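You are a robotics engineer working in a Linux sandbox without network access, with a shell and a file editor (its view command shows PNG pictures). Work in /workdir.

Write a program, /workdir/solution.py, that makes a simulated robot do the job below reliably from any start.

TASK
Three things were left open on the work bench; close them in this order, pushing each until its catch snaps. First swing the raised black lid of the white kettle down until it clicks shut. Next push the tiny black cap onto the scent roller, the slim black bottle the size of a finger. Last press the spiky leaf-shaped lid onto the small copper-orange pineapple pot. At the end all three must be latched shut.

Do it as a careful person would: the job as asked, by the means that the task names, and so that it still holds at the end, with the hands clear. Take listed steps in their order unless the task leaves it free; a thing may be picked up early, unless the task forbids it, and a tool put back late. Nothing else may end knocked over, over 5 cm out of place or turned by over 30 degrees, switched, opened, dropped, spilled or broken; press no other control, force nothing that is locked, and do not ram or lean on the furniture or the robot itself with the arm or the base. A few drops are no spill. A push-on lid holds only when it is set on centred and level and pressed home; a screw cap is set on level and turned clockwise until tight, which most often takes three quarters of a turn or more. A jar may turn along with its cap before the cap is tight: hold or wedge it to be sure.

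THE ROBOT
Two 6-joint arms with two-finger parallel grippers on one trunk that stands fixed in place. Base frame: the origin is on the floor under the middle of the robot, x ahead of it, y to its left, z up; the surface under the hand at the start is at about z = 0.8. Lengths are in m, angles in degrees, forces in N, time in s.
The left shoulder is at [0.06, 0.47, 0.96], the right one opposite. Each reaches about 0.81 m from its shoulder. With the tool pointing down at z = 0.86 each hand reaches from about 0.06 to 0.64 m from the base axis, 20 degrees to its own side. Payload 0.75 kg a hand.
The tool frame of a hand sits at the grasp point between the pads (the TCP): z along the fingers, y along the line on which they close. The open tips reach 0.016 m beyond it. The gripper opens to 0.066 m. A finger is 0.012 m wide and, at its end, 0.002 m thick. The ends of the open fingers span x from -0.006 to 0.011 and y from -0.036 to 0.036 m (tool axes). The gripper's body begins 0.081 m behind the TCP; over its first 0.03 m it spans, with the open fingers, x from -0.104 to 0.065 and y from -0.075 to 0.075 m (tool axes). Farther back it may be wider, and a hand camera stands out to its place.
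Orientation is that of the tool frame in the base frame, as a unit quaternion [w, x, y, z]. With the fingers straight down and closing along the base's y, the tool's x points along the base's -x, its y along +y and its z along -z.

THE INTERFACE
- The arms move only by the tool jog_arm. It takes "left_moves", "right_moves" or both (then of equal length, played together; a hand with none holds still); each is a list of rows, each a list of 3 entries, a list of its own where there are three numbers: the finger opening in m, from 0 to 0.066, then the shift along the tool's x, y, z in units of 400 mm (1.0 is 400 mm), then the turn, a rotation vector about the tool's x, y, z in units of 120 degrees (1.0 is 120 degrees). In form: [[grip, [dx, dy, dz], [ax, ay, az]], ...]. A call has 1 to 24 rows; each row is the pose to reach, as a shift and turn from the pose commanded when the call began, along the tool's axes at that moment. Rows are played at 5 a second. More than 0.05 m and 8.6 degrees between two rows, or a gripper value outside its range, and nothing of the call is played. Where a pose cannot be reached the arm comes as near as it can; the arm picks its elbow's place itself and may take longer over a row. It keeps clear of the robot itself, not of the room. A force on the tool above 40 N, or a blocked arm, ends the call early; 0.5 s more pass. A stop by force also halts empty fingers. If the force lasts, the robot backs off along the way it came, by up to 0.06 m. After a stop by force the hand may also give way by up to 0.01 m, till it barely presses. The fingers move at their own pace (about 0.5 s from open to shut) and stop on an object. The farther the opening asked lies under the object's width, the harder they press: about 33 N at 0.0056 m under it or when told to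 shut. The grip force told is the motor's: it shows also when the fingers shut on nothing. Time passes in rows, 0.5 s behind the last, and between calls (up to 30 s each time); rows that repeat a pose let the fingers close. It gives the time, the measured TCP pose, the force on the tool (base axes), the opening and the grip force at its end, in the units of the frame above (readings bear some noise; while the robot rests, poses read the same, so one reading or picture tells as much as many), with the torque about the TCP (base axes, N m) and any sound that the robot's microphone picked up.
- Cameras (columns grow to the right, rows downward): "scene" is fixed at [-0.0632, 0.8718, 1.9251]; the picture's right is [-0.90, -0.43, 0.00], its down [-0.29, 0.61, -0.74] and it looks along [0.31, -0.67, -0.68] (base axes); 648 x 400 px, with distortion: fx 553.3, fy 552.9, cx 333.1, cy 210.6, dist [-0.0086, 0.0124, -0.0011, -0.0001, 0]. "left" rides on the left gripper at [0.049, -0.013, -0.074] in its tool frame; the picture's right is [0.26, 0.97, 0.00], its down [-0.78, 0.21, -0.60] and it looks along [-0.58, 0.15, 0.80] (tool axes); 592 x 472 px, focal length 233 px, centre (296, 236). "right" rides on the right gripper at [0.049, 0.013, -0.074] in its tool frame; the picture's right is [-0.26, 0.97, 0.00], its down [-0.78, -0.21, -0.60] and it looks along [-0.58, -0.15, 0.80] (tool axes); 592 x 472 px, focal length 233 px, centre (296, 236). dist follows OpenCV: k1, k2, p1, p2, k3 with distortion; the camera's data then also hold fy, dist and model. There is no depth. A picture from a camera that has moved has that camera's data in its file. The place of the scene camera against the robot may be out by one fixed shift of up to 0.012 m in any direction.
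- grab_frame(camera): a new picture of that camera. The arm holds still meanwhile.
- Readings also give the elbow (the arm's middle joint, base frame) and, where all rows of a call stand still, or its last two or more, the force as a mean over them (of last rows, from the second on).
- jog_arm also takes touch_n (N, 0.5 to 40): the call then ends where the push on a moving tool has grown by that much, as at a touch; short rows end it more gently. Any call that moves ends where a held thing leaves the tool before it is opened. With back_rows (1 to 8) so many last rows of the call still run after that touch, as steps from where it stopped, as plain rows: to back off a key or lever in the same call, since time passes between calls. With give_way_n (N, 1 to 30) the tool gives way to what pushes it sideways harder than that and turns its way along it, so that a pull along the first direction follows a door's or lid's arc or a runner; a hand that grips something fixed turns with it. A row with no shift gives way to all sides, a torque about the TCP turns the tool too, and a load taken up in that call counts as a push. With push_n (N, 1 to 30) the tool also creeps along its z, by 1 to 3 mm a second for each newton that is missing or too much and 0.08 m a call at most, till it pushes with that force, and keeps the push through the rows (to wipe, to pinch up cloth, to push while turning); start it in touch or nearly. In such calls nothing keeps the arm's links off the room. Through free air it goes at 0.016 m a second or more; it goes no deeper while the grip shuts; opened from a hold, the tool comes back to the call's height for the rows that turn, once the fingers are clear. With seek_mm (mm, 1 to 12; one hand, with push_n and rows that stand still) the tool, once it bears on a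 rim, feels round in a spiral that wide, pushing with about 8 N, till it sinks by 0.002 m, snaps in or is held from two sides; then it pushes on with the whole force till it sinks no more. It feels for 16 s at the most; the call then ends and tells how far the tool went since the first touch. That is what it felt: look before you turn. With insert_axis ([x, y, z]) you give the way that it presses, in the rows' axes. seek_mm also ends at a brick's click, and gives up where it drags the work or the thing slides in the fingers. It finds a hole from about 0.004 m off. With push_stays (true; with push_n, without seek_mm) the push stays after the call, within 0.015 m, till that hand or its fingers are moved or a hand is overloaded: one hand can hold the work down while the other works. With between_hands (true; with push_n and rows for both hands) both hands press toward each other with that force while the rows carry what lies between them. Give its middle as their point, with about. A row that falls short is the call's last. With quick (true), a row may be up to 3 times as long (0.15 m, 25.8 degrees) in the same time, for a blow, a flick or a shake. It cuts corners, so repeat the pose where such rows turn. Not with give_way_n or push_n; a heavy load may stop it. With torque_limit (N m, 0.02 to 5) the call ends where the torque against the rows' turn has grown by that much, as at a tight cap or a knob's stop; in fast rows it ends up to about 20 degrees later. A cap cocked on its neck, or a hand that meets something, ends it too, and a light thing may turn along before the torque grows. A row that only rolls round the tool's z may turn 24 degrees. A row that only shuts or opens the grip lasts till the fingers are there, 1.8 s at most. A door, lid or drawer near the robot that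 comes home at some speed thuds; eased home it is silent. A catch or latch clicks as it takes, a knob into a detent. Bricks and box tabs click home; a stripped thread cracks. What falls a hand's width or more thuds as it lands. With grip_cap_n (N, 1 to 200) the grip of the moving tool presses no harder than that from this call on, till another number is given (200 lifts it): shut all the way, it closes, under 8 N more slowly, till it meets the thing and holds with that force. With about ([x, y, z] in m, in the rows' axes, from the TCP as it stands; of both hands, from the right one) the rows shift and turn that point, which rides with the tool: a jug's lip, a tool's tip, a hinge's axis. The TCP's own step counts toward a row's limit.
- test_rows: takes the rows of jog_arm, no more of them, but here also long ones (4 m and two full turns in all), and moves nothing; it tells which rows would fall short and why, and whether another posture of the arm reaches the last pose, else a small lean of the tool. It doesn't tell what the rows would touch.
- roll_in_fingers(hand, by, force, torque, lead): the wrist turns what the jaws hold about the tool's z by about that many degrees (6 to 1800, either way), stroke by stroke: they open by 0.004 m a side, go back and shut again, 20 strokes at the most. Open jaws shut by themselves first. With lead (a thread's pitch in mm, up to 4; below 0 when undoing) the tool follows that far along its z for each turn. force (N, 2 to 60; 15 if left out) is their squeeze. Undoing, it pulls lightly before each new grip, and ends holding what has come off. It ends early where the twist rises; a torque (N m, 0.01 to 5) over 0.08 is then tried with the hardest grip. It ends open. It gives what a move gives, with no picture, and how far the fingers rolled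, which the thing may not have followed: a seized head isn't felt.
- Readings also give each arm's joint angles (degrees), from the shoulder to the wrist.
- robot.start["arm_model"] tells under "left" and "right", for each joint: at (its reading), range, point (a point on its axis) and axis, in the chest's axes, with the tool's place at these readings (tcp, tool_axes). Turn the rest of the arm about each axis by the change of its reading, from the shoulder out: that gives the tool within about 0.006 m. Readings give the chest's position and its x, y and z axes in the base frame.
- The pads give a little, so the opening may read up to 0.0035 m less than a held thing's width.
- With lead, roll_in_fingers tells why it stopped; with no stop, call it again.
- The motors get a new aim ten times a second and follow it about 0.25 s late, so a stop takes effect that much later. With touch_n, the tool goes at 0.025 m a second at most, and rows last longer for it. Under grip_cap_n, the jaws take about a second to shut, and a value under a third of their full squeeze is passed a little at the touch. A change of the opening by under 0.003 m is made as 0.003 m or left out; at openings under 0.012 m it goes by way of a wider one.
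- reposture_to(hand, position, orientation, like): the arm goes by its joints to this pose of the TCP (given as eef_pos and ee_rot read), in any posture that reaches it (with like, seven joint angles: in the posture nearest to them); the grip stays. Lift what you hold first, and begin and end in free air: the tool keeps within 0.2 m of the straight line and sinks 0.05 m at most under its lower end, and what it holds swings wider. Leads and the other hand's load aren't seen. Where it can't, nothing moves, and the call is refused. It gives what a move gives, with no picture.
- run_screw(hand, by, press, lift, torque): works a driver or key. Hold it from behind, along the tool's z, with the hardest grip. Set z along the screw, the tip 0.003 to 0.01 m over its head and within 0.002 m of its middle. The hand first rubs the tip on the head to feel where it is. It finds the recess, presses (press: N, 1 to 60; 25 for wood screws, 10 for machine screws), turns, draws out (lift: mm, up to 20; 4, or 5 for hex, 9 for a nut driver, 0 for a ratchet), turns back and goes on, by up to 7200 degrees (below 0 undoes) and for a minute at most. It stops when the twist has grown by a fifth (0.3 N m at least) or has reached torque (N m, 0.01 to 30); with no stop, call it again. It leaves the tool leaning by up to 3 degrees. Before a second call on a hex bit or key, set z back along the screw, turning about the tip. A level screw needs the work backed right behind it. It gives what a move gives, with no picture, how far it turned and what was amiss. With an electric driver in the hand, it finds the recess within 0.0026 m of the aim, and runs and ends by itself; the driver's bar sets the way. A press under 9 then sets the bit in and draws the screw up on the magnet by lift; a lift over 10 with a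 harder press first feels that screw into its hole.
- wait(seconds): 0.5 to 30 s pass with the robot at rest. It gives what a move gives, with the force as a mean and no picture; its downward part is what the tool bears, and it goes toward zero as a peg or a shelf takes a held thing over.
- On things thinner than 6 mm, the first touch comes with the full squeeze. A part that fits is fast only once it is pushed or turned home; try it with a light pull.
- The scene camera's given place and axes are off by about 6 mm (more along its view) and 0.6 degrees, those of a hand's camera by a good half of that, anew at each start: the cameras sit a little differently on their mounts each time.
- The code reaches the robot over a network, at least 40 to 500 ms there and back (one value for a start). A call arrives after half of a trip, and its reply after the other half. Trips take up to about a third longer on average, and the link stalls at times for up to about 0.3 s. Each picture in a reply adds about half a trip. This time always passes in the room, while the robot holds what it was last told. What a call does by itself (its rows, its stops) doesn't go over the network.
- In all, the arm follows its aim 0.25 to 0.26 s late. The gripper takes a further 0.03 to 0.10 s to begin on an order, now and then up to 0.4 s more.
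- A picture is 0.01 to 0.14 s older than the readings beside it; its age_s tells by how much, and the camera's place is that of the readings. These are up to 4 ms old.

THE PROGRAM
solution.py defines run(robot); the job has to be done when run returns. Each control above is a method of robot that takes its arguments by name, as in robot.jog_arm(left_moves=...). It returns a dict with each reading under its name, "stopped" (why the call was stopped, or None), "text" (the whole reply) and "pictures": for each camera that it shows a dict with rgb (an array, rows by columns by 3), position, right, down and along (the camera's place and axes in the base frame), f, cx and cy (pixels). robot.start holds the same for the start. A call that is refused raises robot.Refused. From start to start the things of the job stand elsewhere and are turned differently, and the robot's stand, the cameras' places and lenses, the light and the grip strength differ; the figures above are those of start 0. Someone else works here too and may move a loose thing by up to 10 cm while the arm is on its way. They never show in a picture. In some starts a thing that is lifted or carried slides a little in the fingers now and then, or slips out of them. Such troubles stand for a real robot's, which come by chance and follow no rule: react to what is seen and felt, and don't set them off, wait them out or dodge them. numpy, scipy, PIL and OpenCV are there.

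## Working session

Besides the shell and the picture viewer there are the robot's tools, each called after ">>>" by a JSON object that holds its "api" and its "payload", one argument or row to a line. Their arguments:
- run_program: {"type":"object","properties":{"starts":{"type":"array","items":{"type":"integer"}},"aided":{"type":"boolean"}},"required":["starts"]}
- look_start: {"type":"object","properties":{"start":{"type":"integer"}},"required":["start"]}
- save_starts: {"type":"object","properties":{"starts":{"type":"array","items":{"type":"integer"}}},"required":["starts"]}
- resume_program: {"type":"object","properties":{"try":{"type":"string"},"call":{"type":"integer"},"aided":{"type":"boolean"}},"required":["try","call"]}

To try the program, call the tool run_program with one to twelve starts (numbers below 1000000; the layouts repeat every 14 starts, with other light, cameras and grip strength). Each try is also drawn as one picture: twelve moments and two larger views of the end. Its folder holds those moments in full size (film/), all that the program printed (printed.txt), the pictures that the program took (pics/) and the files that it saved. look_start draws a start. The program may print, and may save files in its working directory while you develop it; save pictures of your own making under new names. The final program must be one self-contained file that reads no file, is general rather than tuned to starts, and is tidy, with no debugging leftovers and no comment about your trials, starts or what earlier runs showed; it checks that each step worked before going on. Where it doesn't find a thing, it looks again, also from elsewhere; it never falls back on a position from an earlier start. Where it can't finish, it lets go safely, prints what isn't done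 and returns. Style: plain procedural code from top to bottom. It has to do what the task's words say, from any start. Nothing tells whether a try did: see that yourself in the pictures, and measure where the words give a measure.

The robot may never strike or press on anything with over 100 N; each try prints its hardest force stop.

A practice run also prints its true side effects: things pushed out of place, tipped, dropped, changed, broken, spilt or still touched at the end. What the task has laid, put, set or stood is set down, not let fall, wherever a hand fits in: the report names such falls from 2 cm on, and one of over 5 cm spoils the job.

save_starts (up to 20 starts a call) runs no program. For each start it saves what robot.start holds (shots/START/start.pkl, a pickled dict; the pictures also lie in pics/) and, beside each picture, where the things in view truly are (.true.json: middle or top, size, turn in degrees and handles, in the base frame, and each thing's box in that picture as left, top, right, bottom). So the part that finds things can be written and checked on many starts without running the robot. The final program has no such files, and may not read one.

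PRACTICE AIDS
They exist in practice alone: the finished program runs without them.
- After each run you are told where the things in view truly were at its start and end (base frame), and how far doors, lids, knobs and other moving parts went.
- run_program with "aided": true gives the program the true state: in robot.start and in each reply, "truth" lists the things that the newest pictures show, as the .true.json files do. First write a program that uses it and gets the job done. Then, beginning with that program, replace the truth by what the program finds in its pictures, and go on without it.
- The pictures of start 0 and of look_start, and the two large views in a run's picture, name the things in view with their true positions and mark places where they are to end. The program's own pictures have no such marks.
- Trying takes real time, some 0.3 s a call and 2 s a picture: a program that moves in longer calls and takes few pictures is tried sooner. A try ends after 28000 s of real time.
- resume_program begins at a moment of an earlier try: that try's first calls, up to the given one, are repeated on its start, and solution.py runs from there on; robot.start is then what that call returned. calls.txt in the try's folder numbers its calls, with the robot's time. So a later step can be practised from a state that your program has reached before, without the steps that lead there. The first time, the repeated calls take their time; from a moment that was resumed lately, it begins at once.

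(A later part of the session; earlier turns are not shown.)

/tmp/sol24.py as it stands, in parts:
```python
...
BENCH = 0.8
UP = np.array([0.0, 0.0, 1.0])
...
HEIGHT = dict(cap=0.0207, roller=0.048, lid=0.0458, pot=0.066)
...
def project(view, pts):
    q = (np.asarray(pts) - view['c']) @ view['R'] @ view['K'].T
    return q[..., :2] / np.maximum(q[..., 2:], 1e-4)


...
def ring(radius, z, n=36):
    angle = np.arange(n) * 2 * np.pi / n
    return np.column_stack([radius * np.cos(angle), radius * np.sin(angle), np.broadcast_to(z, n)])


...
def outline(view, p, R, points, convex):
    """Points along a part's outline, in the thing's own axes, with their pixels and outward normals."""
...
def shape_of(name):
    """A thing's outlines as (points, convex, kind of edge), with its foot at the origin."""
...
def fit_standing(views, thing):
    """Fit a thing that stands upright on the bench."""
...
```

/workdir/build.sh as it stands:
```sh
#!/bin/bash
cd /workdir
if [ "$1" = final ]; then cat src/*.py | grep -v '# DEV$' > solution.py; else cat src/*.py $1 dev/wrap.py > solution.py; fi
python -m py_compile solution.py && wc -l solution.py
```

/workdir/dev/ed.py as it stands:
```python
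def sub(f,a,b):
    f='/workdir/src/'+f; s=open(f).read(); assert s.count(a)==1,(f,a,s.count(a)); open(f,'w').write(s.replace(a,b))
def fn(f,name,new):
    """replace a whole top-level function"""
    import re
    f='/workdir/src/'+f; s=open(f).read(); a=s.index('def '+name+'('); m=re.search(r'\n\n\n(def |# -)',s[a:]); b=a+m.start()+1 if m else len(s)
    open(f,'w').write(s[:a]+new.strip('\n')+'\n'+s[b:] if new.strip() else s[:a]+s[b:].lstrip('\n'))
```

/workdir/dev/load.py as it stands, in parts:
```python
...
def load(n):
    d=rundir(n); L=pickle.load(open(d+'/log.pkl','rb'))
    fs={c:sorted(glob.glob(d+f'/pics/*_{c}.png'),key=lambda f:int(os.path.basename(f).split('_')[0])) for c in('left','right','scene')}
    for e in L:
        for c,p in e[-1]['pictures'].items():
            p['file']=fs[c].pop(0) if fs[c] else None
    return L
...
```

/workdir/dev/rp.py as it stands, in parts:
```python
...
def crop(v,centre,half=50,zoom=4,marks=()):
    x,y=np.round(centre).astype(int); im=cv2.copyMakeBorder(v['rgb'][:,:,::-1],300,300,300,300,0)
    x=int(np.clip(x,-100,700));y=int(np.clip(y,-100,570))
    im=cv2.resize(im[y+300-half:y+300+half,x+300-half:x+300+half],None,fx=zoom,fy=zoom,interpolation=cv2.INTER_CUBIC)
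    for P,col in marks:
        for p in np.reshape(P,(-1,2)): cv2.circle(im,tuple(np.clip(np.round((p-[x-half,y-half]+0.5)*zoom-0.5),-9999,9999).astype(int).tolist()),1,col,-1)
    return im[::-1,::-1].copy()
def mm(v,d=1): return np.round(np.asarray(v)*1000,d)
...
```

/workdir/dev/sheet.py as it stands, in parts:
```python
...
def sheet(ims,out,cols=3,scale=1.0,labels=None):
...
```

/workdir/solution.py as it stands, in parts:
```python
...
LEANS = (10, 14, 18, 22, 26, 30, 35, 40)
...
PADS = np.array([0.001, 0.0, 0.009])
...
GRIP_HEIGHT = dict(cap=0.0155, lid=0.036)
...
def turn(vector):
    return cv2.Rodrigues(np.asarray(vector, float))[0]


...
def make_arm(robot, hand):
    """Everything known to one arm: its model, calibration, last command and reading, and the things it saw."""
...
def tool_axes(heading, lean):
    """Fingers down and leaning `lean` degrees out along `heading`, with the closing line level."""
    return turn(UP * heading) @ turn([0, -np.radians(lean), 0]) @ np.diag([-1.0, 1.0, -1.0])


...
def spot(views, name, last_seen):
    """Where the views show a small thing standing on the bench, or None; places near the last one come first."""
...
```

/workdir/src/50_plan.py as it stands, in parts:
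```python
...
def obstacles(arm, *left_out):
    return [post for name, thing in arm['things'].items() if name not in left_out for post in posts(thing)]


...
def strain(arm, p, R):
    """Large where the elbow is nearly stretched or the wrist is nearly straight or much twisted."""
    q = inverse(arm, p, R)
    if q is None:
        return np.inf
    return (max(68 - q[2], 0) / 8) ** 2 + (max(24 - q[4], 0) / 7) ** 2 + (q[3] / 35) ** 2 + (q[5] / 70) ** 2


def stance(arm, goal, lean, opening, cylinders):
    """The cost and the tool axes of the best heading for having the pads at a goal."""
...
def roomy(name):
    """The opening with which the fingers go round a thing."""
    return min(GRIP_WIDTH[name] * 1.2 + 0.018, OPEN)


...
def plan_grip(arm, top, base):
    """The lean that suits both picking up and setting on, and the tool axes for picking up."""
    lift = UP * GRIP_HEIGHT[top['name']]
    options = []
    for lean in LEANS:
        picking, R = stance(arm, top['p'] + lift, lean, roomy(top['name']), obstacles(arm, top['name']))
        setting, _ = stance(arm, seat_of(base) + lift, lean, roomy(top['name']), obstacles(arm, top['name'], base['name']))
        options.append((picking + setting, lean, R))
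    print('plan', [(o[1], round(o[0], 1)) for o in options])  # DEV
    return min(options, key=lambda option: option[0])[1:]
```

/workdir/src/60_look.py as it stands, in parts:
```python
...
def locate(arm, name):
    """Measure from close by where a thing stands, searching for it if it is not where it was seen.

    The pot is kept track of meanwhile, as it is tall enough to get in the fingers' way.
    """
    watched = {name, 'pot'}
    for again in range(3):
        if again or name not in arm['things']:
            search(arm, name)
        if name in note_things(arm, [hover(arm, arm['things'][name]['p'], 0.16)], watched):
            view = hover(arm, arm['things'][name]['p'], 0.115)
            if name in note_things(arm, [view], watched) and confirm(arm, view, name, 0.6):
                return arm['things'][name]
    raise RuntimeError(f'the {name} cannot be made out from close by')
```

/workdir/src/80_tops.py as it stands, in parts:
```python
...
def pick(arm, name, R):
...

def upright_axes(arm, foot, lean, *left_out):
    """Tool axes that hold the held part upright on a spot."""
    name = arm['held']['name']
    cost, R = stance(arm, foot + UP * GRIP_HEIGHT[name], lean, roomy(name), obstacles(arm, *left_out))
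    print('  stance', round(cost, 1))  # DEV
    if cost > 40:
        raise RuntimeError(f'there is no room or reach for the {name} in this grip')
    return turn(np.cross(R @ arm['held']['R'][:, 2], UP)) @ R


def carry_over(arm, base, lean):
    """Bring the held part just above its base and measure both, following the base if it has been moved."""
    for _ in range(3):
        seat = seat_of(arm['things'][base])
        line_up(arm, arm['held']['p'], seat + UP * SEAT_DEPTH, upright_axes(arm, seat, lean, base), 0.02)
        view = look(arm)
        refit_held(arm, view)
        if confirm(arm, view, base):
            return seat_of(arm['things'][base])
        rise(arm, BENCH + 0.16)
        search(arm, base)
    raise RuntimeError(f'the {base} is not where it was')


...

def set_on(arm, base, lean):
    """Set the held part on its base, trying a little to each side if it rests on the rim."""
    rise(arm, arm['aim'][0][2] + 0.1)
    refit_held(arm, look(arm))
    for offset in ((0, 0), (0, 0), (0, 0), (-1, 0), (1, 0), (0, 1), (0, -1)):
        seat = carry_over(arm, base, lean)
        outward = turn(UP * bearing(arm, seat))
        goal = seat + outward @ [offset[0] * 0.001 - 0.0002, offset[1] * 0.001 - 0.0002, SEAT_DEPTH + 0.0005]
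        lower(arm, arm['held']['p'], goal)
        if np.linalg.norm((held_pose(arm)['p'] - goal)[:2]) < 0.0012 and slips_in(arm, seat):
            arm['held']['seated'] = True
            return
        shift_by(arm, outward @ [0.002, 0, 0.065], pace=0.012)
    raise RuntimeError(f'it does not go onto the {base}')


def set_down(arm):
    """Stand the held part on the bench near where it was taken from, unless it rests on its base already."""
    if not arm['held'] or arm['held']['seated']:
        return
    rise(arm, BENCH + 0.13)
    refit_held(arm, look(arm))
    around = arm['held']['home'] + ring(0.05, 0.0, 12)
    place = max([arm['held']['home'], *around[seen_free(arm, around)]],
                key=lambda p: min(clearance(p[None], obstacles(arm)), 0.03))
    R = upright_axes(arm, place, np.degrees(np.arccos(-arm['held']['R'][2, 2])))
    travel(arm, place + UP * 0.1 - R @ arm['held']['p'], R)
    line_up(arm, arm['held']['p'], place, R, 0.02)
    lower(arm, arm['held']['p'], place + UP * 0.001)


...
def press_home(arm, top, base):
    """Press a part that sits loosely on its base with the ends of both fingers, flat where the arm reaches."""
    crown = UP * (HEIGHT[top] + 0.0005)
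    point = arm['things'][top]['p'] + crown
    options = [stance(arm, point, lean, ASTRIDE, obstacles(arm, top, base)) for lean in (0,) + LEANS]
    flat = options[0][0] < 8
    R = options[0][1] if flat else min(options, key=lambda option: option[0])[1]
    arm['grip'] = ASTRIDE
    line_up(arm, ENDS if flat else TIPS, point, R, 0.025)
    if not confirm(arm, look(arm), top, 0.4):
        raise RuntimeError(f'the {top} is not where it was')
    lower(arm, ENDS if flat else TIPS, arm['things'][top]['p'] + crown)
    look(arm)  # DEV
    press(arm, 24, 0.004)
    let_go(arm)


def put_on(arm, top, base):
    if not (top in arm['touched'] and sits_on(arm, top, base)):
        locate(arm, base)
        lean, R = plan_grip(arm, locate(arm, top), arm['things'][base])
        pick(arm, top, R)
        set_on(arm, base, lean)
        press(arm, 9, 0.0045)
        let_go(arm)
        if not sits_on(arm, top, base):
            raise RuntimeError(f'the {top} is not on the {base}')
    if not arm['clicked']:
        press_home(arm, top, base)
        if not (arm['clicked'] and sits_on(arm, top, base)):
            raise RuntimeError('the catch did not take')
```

```bash
cd /workdir/dev; export OMP_NUM_THREADS=1; for s in 50014 50017; do echo == $s; awk '/plan/{n++} n==2' ../runs/024_start$s/dev.txt | grep -v -e plan -e stance | cut -c1-140 | sed 's/  */ /g' | head -42; done; for s in 50014 50017 50016 50018; do echo $s; done | xargs -P2 -I{} python held.py 24 {} /tmp/sol24.py
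cat > t1.py <<'E'
from rp import *
ims=[]
for s in (50014,50017,50016,50018):
    for o in pickle.load(open(f'/tmp/h24_{s}.pkl','rb')):
        if o['after']['name']!='lid': continue
        v=o['view']; t=o['after']; M=[]
        for pts,cv,k in shape_of('lid'): M.append((outline(v,t['p'],t['R'],pts,cv)[1],(0,255,0)))
        ims.append(crop(v,project(v,t['p']+t['R'][:,2]*0.03),66,3,M)); print(len(ims)-1,s,o['i'],end='; ')
sheet(ims,'../v/a.png',4,1)
E
python t1.py
```

```text
== 50014
 lid [ 478.9 -400.4] moved [0.1 0.1] [0.93 0.25]
 lower 6 [-0.6 0.5 -1. ] [ 2.5 -0.9 6.3]
 lid [ 478.7 -400.1] moved [-0.2 0.4] [0.93 0.29]
 held SLID [ 5.1 0.5 47.5] change [-6.3 1.2 5.7] [ -0.5 -11. 3.1] tilt 8.3 [0.3 0.06] [0.86 0.28] w 0.0394
 held SLID [ 4.8 0.6 47.6] change [-0.3 0.2 0. ] [-0.2 -0.3 -0. ] tilt 1.0 [0.87 0.04] [0.88 0.09] w 0.0394
 pot [ 550.3 -277.8] moved [3.8 2.7] [0.48 0.65]
spotted {'pot': (array([ 551., -278.]), 0.92)}
 held SLID [ 8. 0.5 46.7] change [ 3.1 -0.1 -0.9] [ 0.1 4. -0.1] tilt 3.2 [0.82 0.14] [0.84 0.17] w 0.0394
 pot [ 549.9 -277.8] moved [-0.8 -0.1] [0.46 0.67]
spotted {'pot': (array([ 551., -278.]), 0.92)}
 held SLID [11.9 0.3 45.2] change [ 4. -0.2 -1.5] [0.1 5.6 0.1] tilt 5.0 [0.76 0.25] [0.82 0.25] w 0.0394
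 pot [ 550.1 -277.7] moved [-0.4 0.2] [0.55 0.62]
 lower 5 [-0.4 0.5 0.2] [4.7 1.6 7. ]
 in [-0.6 0.3 6.7] [4.7 1.6 7. ]
 in [-0.7 0.3 5. ] [4.3 0.7 6.8]
 in [-0.5 0.3 4.1] [4.9 1.5 8.6]
 in [0.5 0.2 3.9] [3.5 0.2 8.8]
 in [1.4 0.3 3.6] [ 6.1 1.9 10. ]
 held [13.1 0.3 44.6] change [ 1.1 0.1 -0.6] [-0.1 2. -0.2] tilt 2.1 [0.8 0.29] [0.82 0.27] w 0.0394
 pot [ 549.9 -277.6] moved [-0.2 0. ] [0.51 0.7 ]
 lower 6 [ 0.3 0.3 -0.3] [3.1 1.1 5.7]
 in [0.1 0.1 6.2] [3.1 1.1 5.7]
 in [0. 0.5 4.8] [3.7 1.3 6.4]
 in [1.5 0.5 4.2] [7.5 2.1 9.6]
 in [2.3 0.5 3.9] [9.5 3.3 8.8]
 in [2.3 0.6 3.3] [8.6 3.1 9.8]
 push 3.0 [-0.7 0.1 -1.2] 8.6
 push 4.5 [-1.4 -0.1 -2.3] 7.1
 push 6.0 [-2.5 0.2 -4.4] 8.4
 sits [0.7 0.1 0.3] [0.92 0. ]
 lid [ 549.9 -277.9] moved [-0.7 -0.3] [0.68 0. ]
 lower 5 [0.7 0.7 0.2] [4.7 1.3 6.4]
 push 3.0 [ 0.5 0.2 -2. ] 6.3
 !! 203 268.1 {'heard': 'snap'}
 push 4.5 [ 0. 0.1 -3.1] 4.8
 sits [ 0.6 -0. 0.2] [0.92 0. ]
All three are latched shut.
== 50017
 lid [ 476.6 -405.8] moved [-0. 0.1] [0.92 0.15]
 lower 5 [-0.4 0.3 0.4] [3. 0.4 6.2]
 lid [ 476.3 -405.3] moved [-0.3 0.5] [0.92 0.24]
 held SLID [ 2.9 0.2 48.3] change [-10. 0.3 5.2] [ 0.5 -15.6 2.7] tilt 13.0 [0.24 0.02] [0.82 0.13] w 0.0394
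 held [ 2.6 0.2 48.5] change [-0.3 0. 0.2] [-0. -0.3 -0. ] tilt 1.1 [0.82 0. ] [0.84 0. ] w 0.0394
 pot [ 557.9 -235.9] moved [-0.5 0.2] [0.48 0.58]
spotted {'pot': (array([ 559., -236.]), 0.85)}
 held [ 2.4 0.2 48.4] change [-0.2 -0. -0.1] [-0.1 -0.2 -0. ] tilt 0.9 [0.82 0. ] [0.84 0. ] w 0.0394
 pot [ 557.7 -236.3] moved [-0.9 -0.3] [0.51 0.58]
 lower 3 [-1. 0.2 -1. ] [8.5 3.3 3.8]
 in [-1.2 0. 5.5] [8.5 3.3 3.8]
 in [-0.3 1.1 4.4] [8.5 3.8 7. ]
 in [0.1 1. 4.4] [6.4 2.7 4.1]
 in [0.9 0.7 3.6] [17.2 7.6 10.1]
 in [0.9 0.3 1.5] [20.2 8.1 11.3]
 push 3.0 [-1.6 -1.3 -1.5] 4.7
 push 4.5 [-2.7 -1.5 -1.7] 7.7
 push 6.0 [-2.2 -2.4 -2.5] 4.8
 push 7.5 [-3.3 -4.3 -4.2] 4.6
 sits [-0.5 2.8 0.3] [0.91 0. ]
 lid [ 556.9 -233.3] moved [-0.3 0.1] [0.9 0. ]
 lower 6 [-0.1 0.9 0.2] [3.1 0.5 5.8]
 push 3.0 [-0.7 0.9 -2.3] 5.1
 !! 179 230.2 {'heard': 'snap'}
 push 4.5 [-0.7 0.7 -3.4] 6.6
 sits [-0.7 3. 0.2] [0.87 0. ]
All three are latched shut.
50014 7
50017 5
50016 4
50018 4
0 50014 140; 1 50014 143; 2 50014 151; 3 50014 159; 4 50014 172; 5 50017 138; 6 50017 141; 7 50017 149; 8 50016 120; 9 50016 123; 10 50018 119; 11 50018 122; 
```

View /workdir/v/a.png

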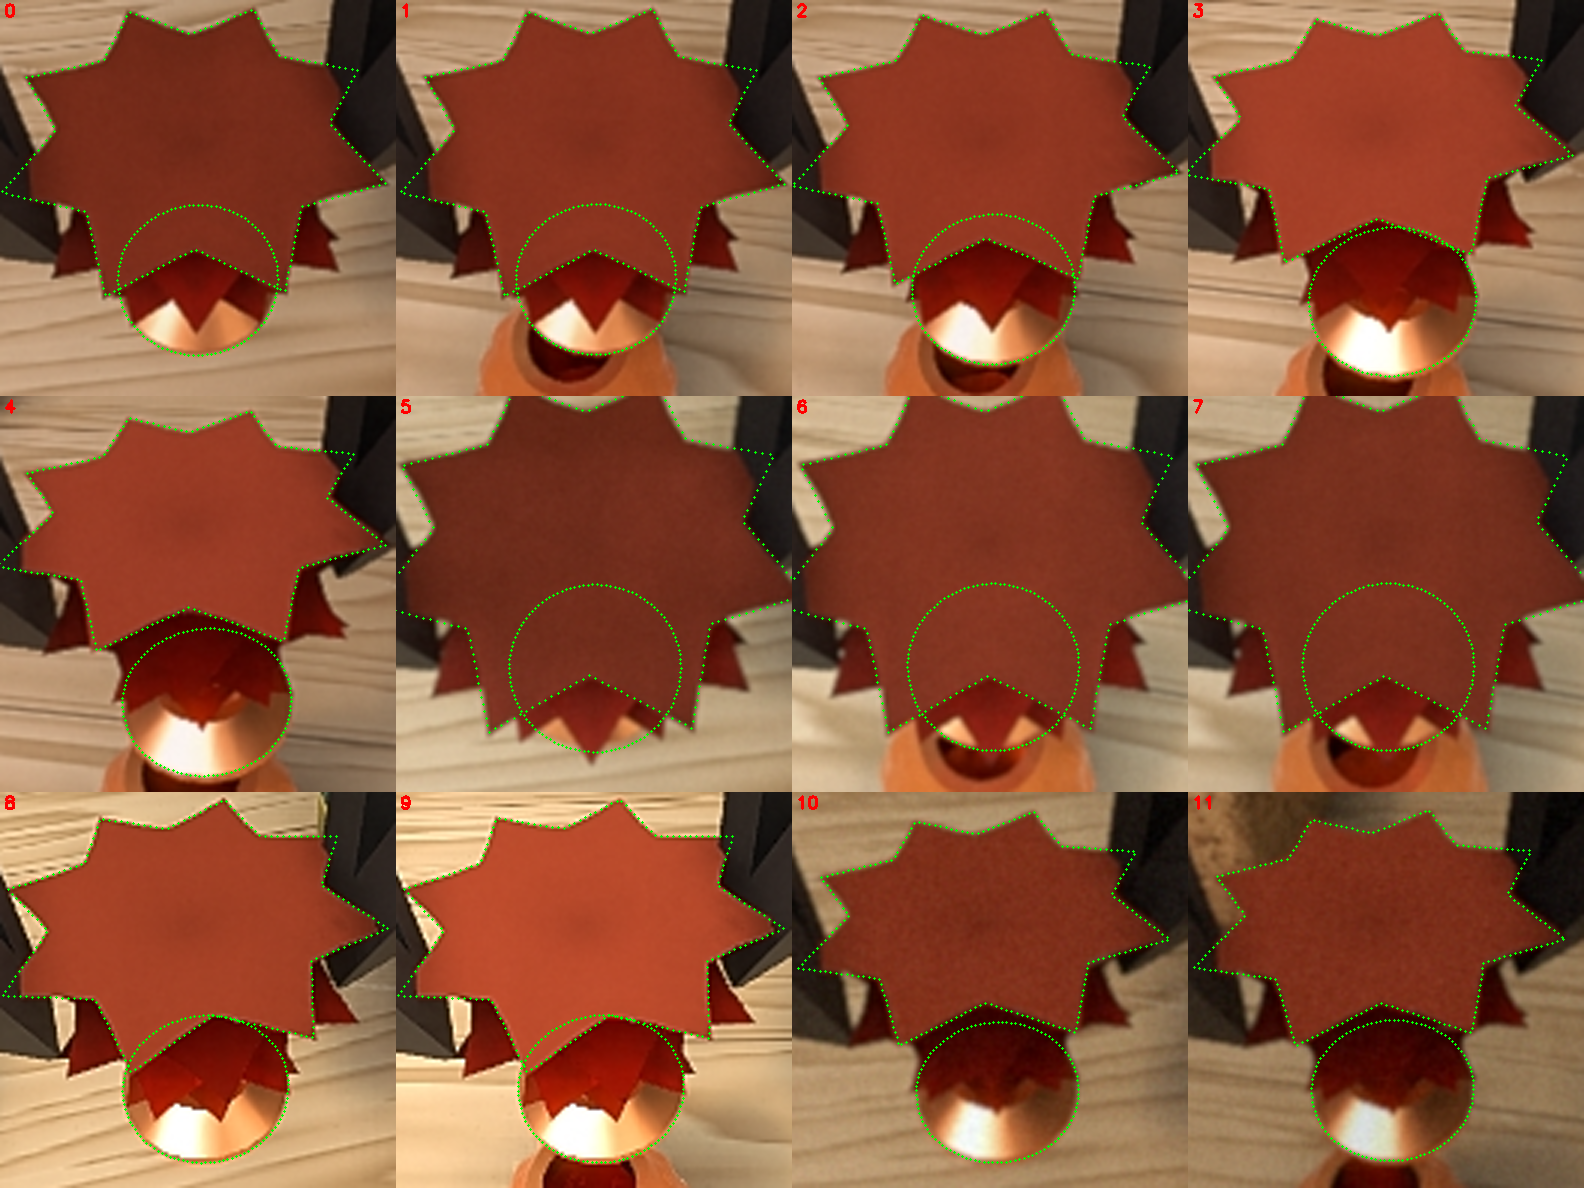

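```bash
cd /workdir/dev; export OMP_NUM_THREADS=1; ls /tmp/h*.pkl | wc -l; cat > t1.py <<'E'
from rp import *
res={}
rng=np.random.default_rng(0)
for f in sorted(glob.glob('/tmp/h24_*.pkl')):
    O=pickle.load(open(f,'rb'))
    for name,base in (('cap','roller'),('lid','pot')):
        oo=[o for o in O if o['after']['name']==name]
        o=oo[0]; t=o['after']; out=np.r_[t['p'][:2]-[0.06,-0.47],0]; out/=np.linalg.norm(out)
        for k in range(6):
            p=t['p']-UP*(HEIGHT[base]+0.017)-out*0.005+np.r_[rng.normal(0,0.002,2),0]
            res.setdefault(base+' absent',[]).append(fit_standing([o['view']],dict(name=base,p=p,R=np.eye(3)))['seen'][0])
        o=oo[1]; t=o['after']
        b=fit_standing([o['view']],dict(name=base,p=np.r_[(t['p']-out*0.005)[:2],BENCH],R=np.eye(3))); b=fit_standing([o['view']],b)
        for d in (0.006,0.01,0.015,0.025):
            for s in ring(d,0.0,8):
                fit=fit_standing([o['view']],dict(b,p=b['p']+s))
                res.setdefault(base+(' right' if np.linalg.norm(fit['p']-b['p'])<0.0008 else ' wrong'),[]).append(fit['seen'][0])
for k,v in res.items(): print(k,len(v),np.sort(v)[:3],np.sort(v)[-6:])
E
python t1.py
```

```text
13
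roller absent 24 [0. 0. 0.] [0.   0.   0.   0.   0.1  0.11]
roller right 13 [0.06 0.09 0.09] [0.75 0.75 0.75 0.79 0.79 0.79]
roller wrong 115 [0. 0. 0.] [0.77 0.8  0.8  0.8  0.8  0.8 ]
pot absent 24 [0. 0. 0.] [0.02 0.13 0.17 0.17 0.17 0.19]
pot wrong 111 [0. 0. 0.] [0.28 0.31 0.31 0.48 0.48 0.48]
pot right 17 [0.48 0.67 0.74] [0.8 0.8 0.8 0.8 0.8 0.8]
```

```bash
cd /workdir/dev; export OMP_NUM_THREADS=1; sed -i "s/^        b=fit_standing.*/        b=max((fit_standing([o['view']],dict(name=base,p=np.r_[(t['p']-out*0.005)[:2],BENCH]+s,R=np.eye(3))) for s in np.vstack([ring(0.003,0.,5),ring(0.007,0.,8)])),key=lambda f:f['seen'].sum())/" t1.py; python t1.py
```

```text
roller absent 24 [0. 0. 0.] [0.   0.   0.   0.   0.1  0.11]
roller right 20 [0.54 0.65 0.67] [0.79 0.8  0.8  0.8  0.8  0.8 ]
roller wrong 108 [0. 0. 0.] [0.32 0.34 0.43 0.45 0.51 0.58]
pot absent 24 [0. 0. 0.] [0.02 0.13 0.17 0.17 0.17 0.19]
pot wrong 106 [0. 0. 0.] [0.3  0.31 0.31 0.35 0.36 0.36]
pot right 22 [0.48 0.48 0.48] [0.8 0.8 0.8 0.8 0.8 0.8]
```

```bash
cd /workdir/dev; cat > t1.py <<'E'
from ed import *
fn('60_look.py','confirm','''
def confirm(arm, view, name, half_hidden=False):
    """Fit a thing near its noted place; True, and the place is noted anew, if enough of its outline shows there."""
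    thing = fit_standing([view], arm['things'][name])
    print(' ', name, mm(thing['p'][:2]), 'moved', mm(thing['p'] - arm['things'][name]['p'])[:2], thing['seen'].round(2))  # DEV
    if thing['seen'][0] < (0.4 if half_hidden else 0.6):
        return False
    arm['things'][name] = thing
    return True
''')
sub('60_look.py','confirm(arm, view, name, 0.6)','confirm(arm, view, name)')
sub('80_tops.py','top, 0.4)','top, half_hidden=True)')
sub('80_tops.py','confirm(arm, view, base)',"confirm(arm, view, base, half_hidden=base == 'pot')")
fn('80_tops.py','upright_axes','''
def upright_axes(arm, foot, *left_out):
    """Tool axes that hold the held part upright on a spot."""
    name, axis = arm['held']['name'], arm['held']['R'][:, 2]
    lean = np.degrees(np.arctan2(-axis[0], -axis[2]))
    cost, R = stance(arm, foot + UP * GRIP_HEIGHT[name], lean, roomy(name), obstacles(arm, *left_out))
    R = turn(np.cross(R @ axis, UP)) @ R
    print('  stance', round(cost, 1))  # DEV
    if cost > 40 or strain(arm, foot - R @ arm['held']['p'], R) > 12:
        raise RuntimeError(f'there is no room or reach for the {name} in this grip')
    return R
''')
sub('80_tops.py','def carry_over(arm, base, lean):','def carry_over(arm, base):')
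sub('80_tops.py','upright_axes(arm, seat, lean, base)','upright_axes(arm, seat, base)')
sub('80_tops.py','def set_on(arm, base, lean):','def set_on(arm, base):')
sub('80_tops.py','= carry_over(arm, base, lean)','= carry_over(arm, base)')
sub('80_tops.py',"upright_axes(arm, place, np.degrees(np.arccos(-arm['held']['R'][2, 2])))","upright_axes(arm, place)")
sub('80_tops.py',"""        lean, R = plan_grip(arm, locate(arm, top), arm['things'][base])
        pick(arm, top, R)
        set_on(arm, base, lean)""","""        locate(arm, top)
        pick(arm, top, plan_grip(arm, arm['things'][top], arm['things'][base]))
        set_on(arm, base)""")
sub('60_look.py',"                return arm['things'][name]\n","                return\n")
sub('50_plan.py','"""The lean that suits both picking up and setting on, and the tool axes for picking up."""','"""The tool axes for picking up, at the lean that suits setting on as well."""')
sub('50_plan.py',"options.append((picking + setting, lean, R))","options.append((picking + setting, R))")
sub('50_plan.py',"[(o[1], round(o[0], 1)) for o in options]","[round(o[0], 1) for o in options]")
sub('50_plan.py',"option[0])[1:]","option[0])[1]")
E
python t1.py; cat > t2.py <<'E'
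from rp import *
L=load((19,104)); rb=types.SimpleNamespace(start=L[0][2]); arm=make_arm(rb,'right')
for d in (0.6,0.63,0.66,0.69,0.71):
    g=np.array([0.06+d,-0.47,0.896]); o=[]
    for lean in LEANS:
        R=tool_axes(0,lean); o.append(round(strain(arm,g-R@PADS,R),1))
    print(d,o)
E
python t2.py; cd ..; ./build.sh; cp solution.py /tmp/sol25.py
```

```text
0.6 [9.6, 4.0, 1.2, 0.1, 0.0, 0.0, 0.0, 0.0]
0.63 [inf, 21.5, 9.6, 4.0, 1.2, 0.1, 0.0, 0.0]
0.66 [inf, inf, inf, 21.8, 9.8, 4.3, 1.0, 0.0]
0.69 [inf, inf, inf, inf, inf, 23.2, 9.0, 3.3]
0.71 [inf, inf, inf, inf, inf, inf, 27.7, 10.9]
1258 solution.py
```

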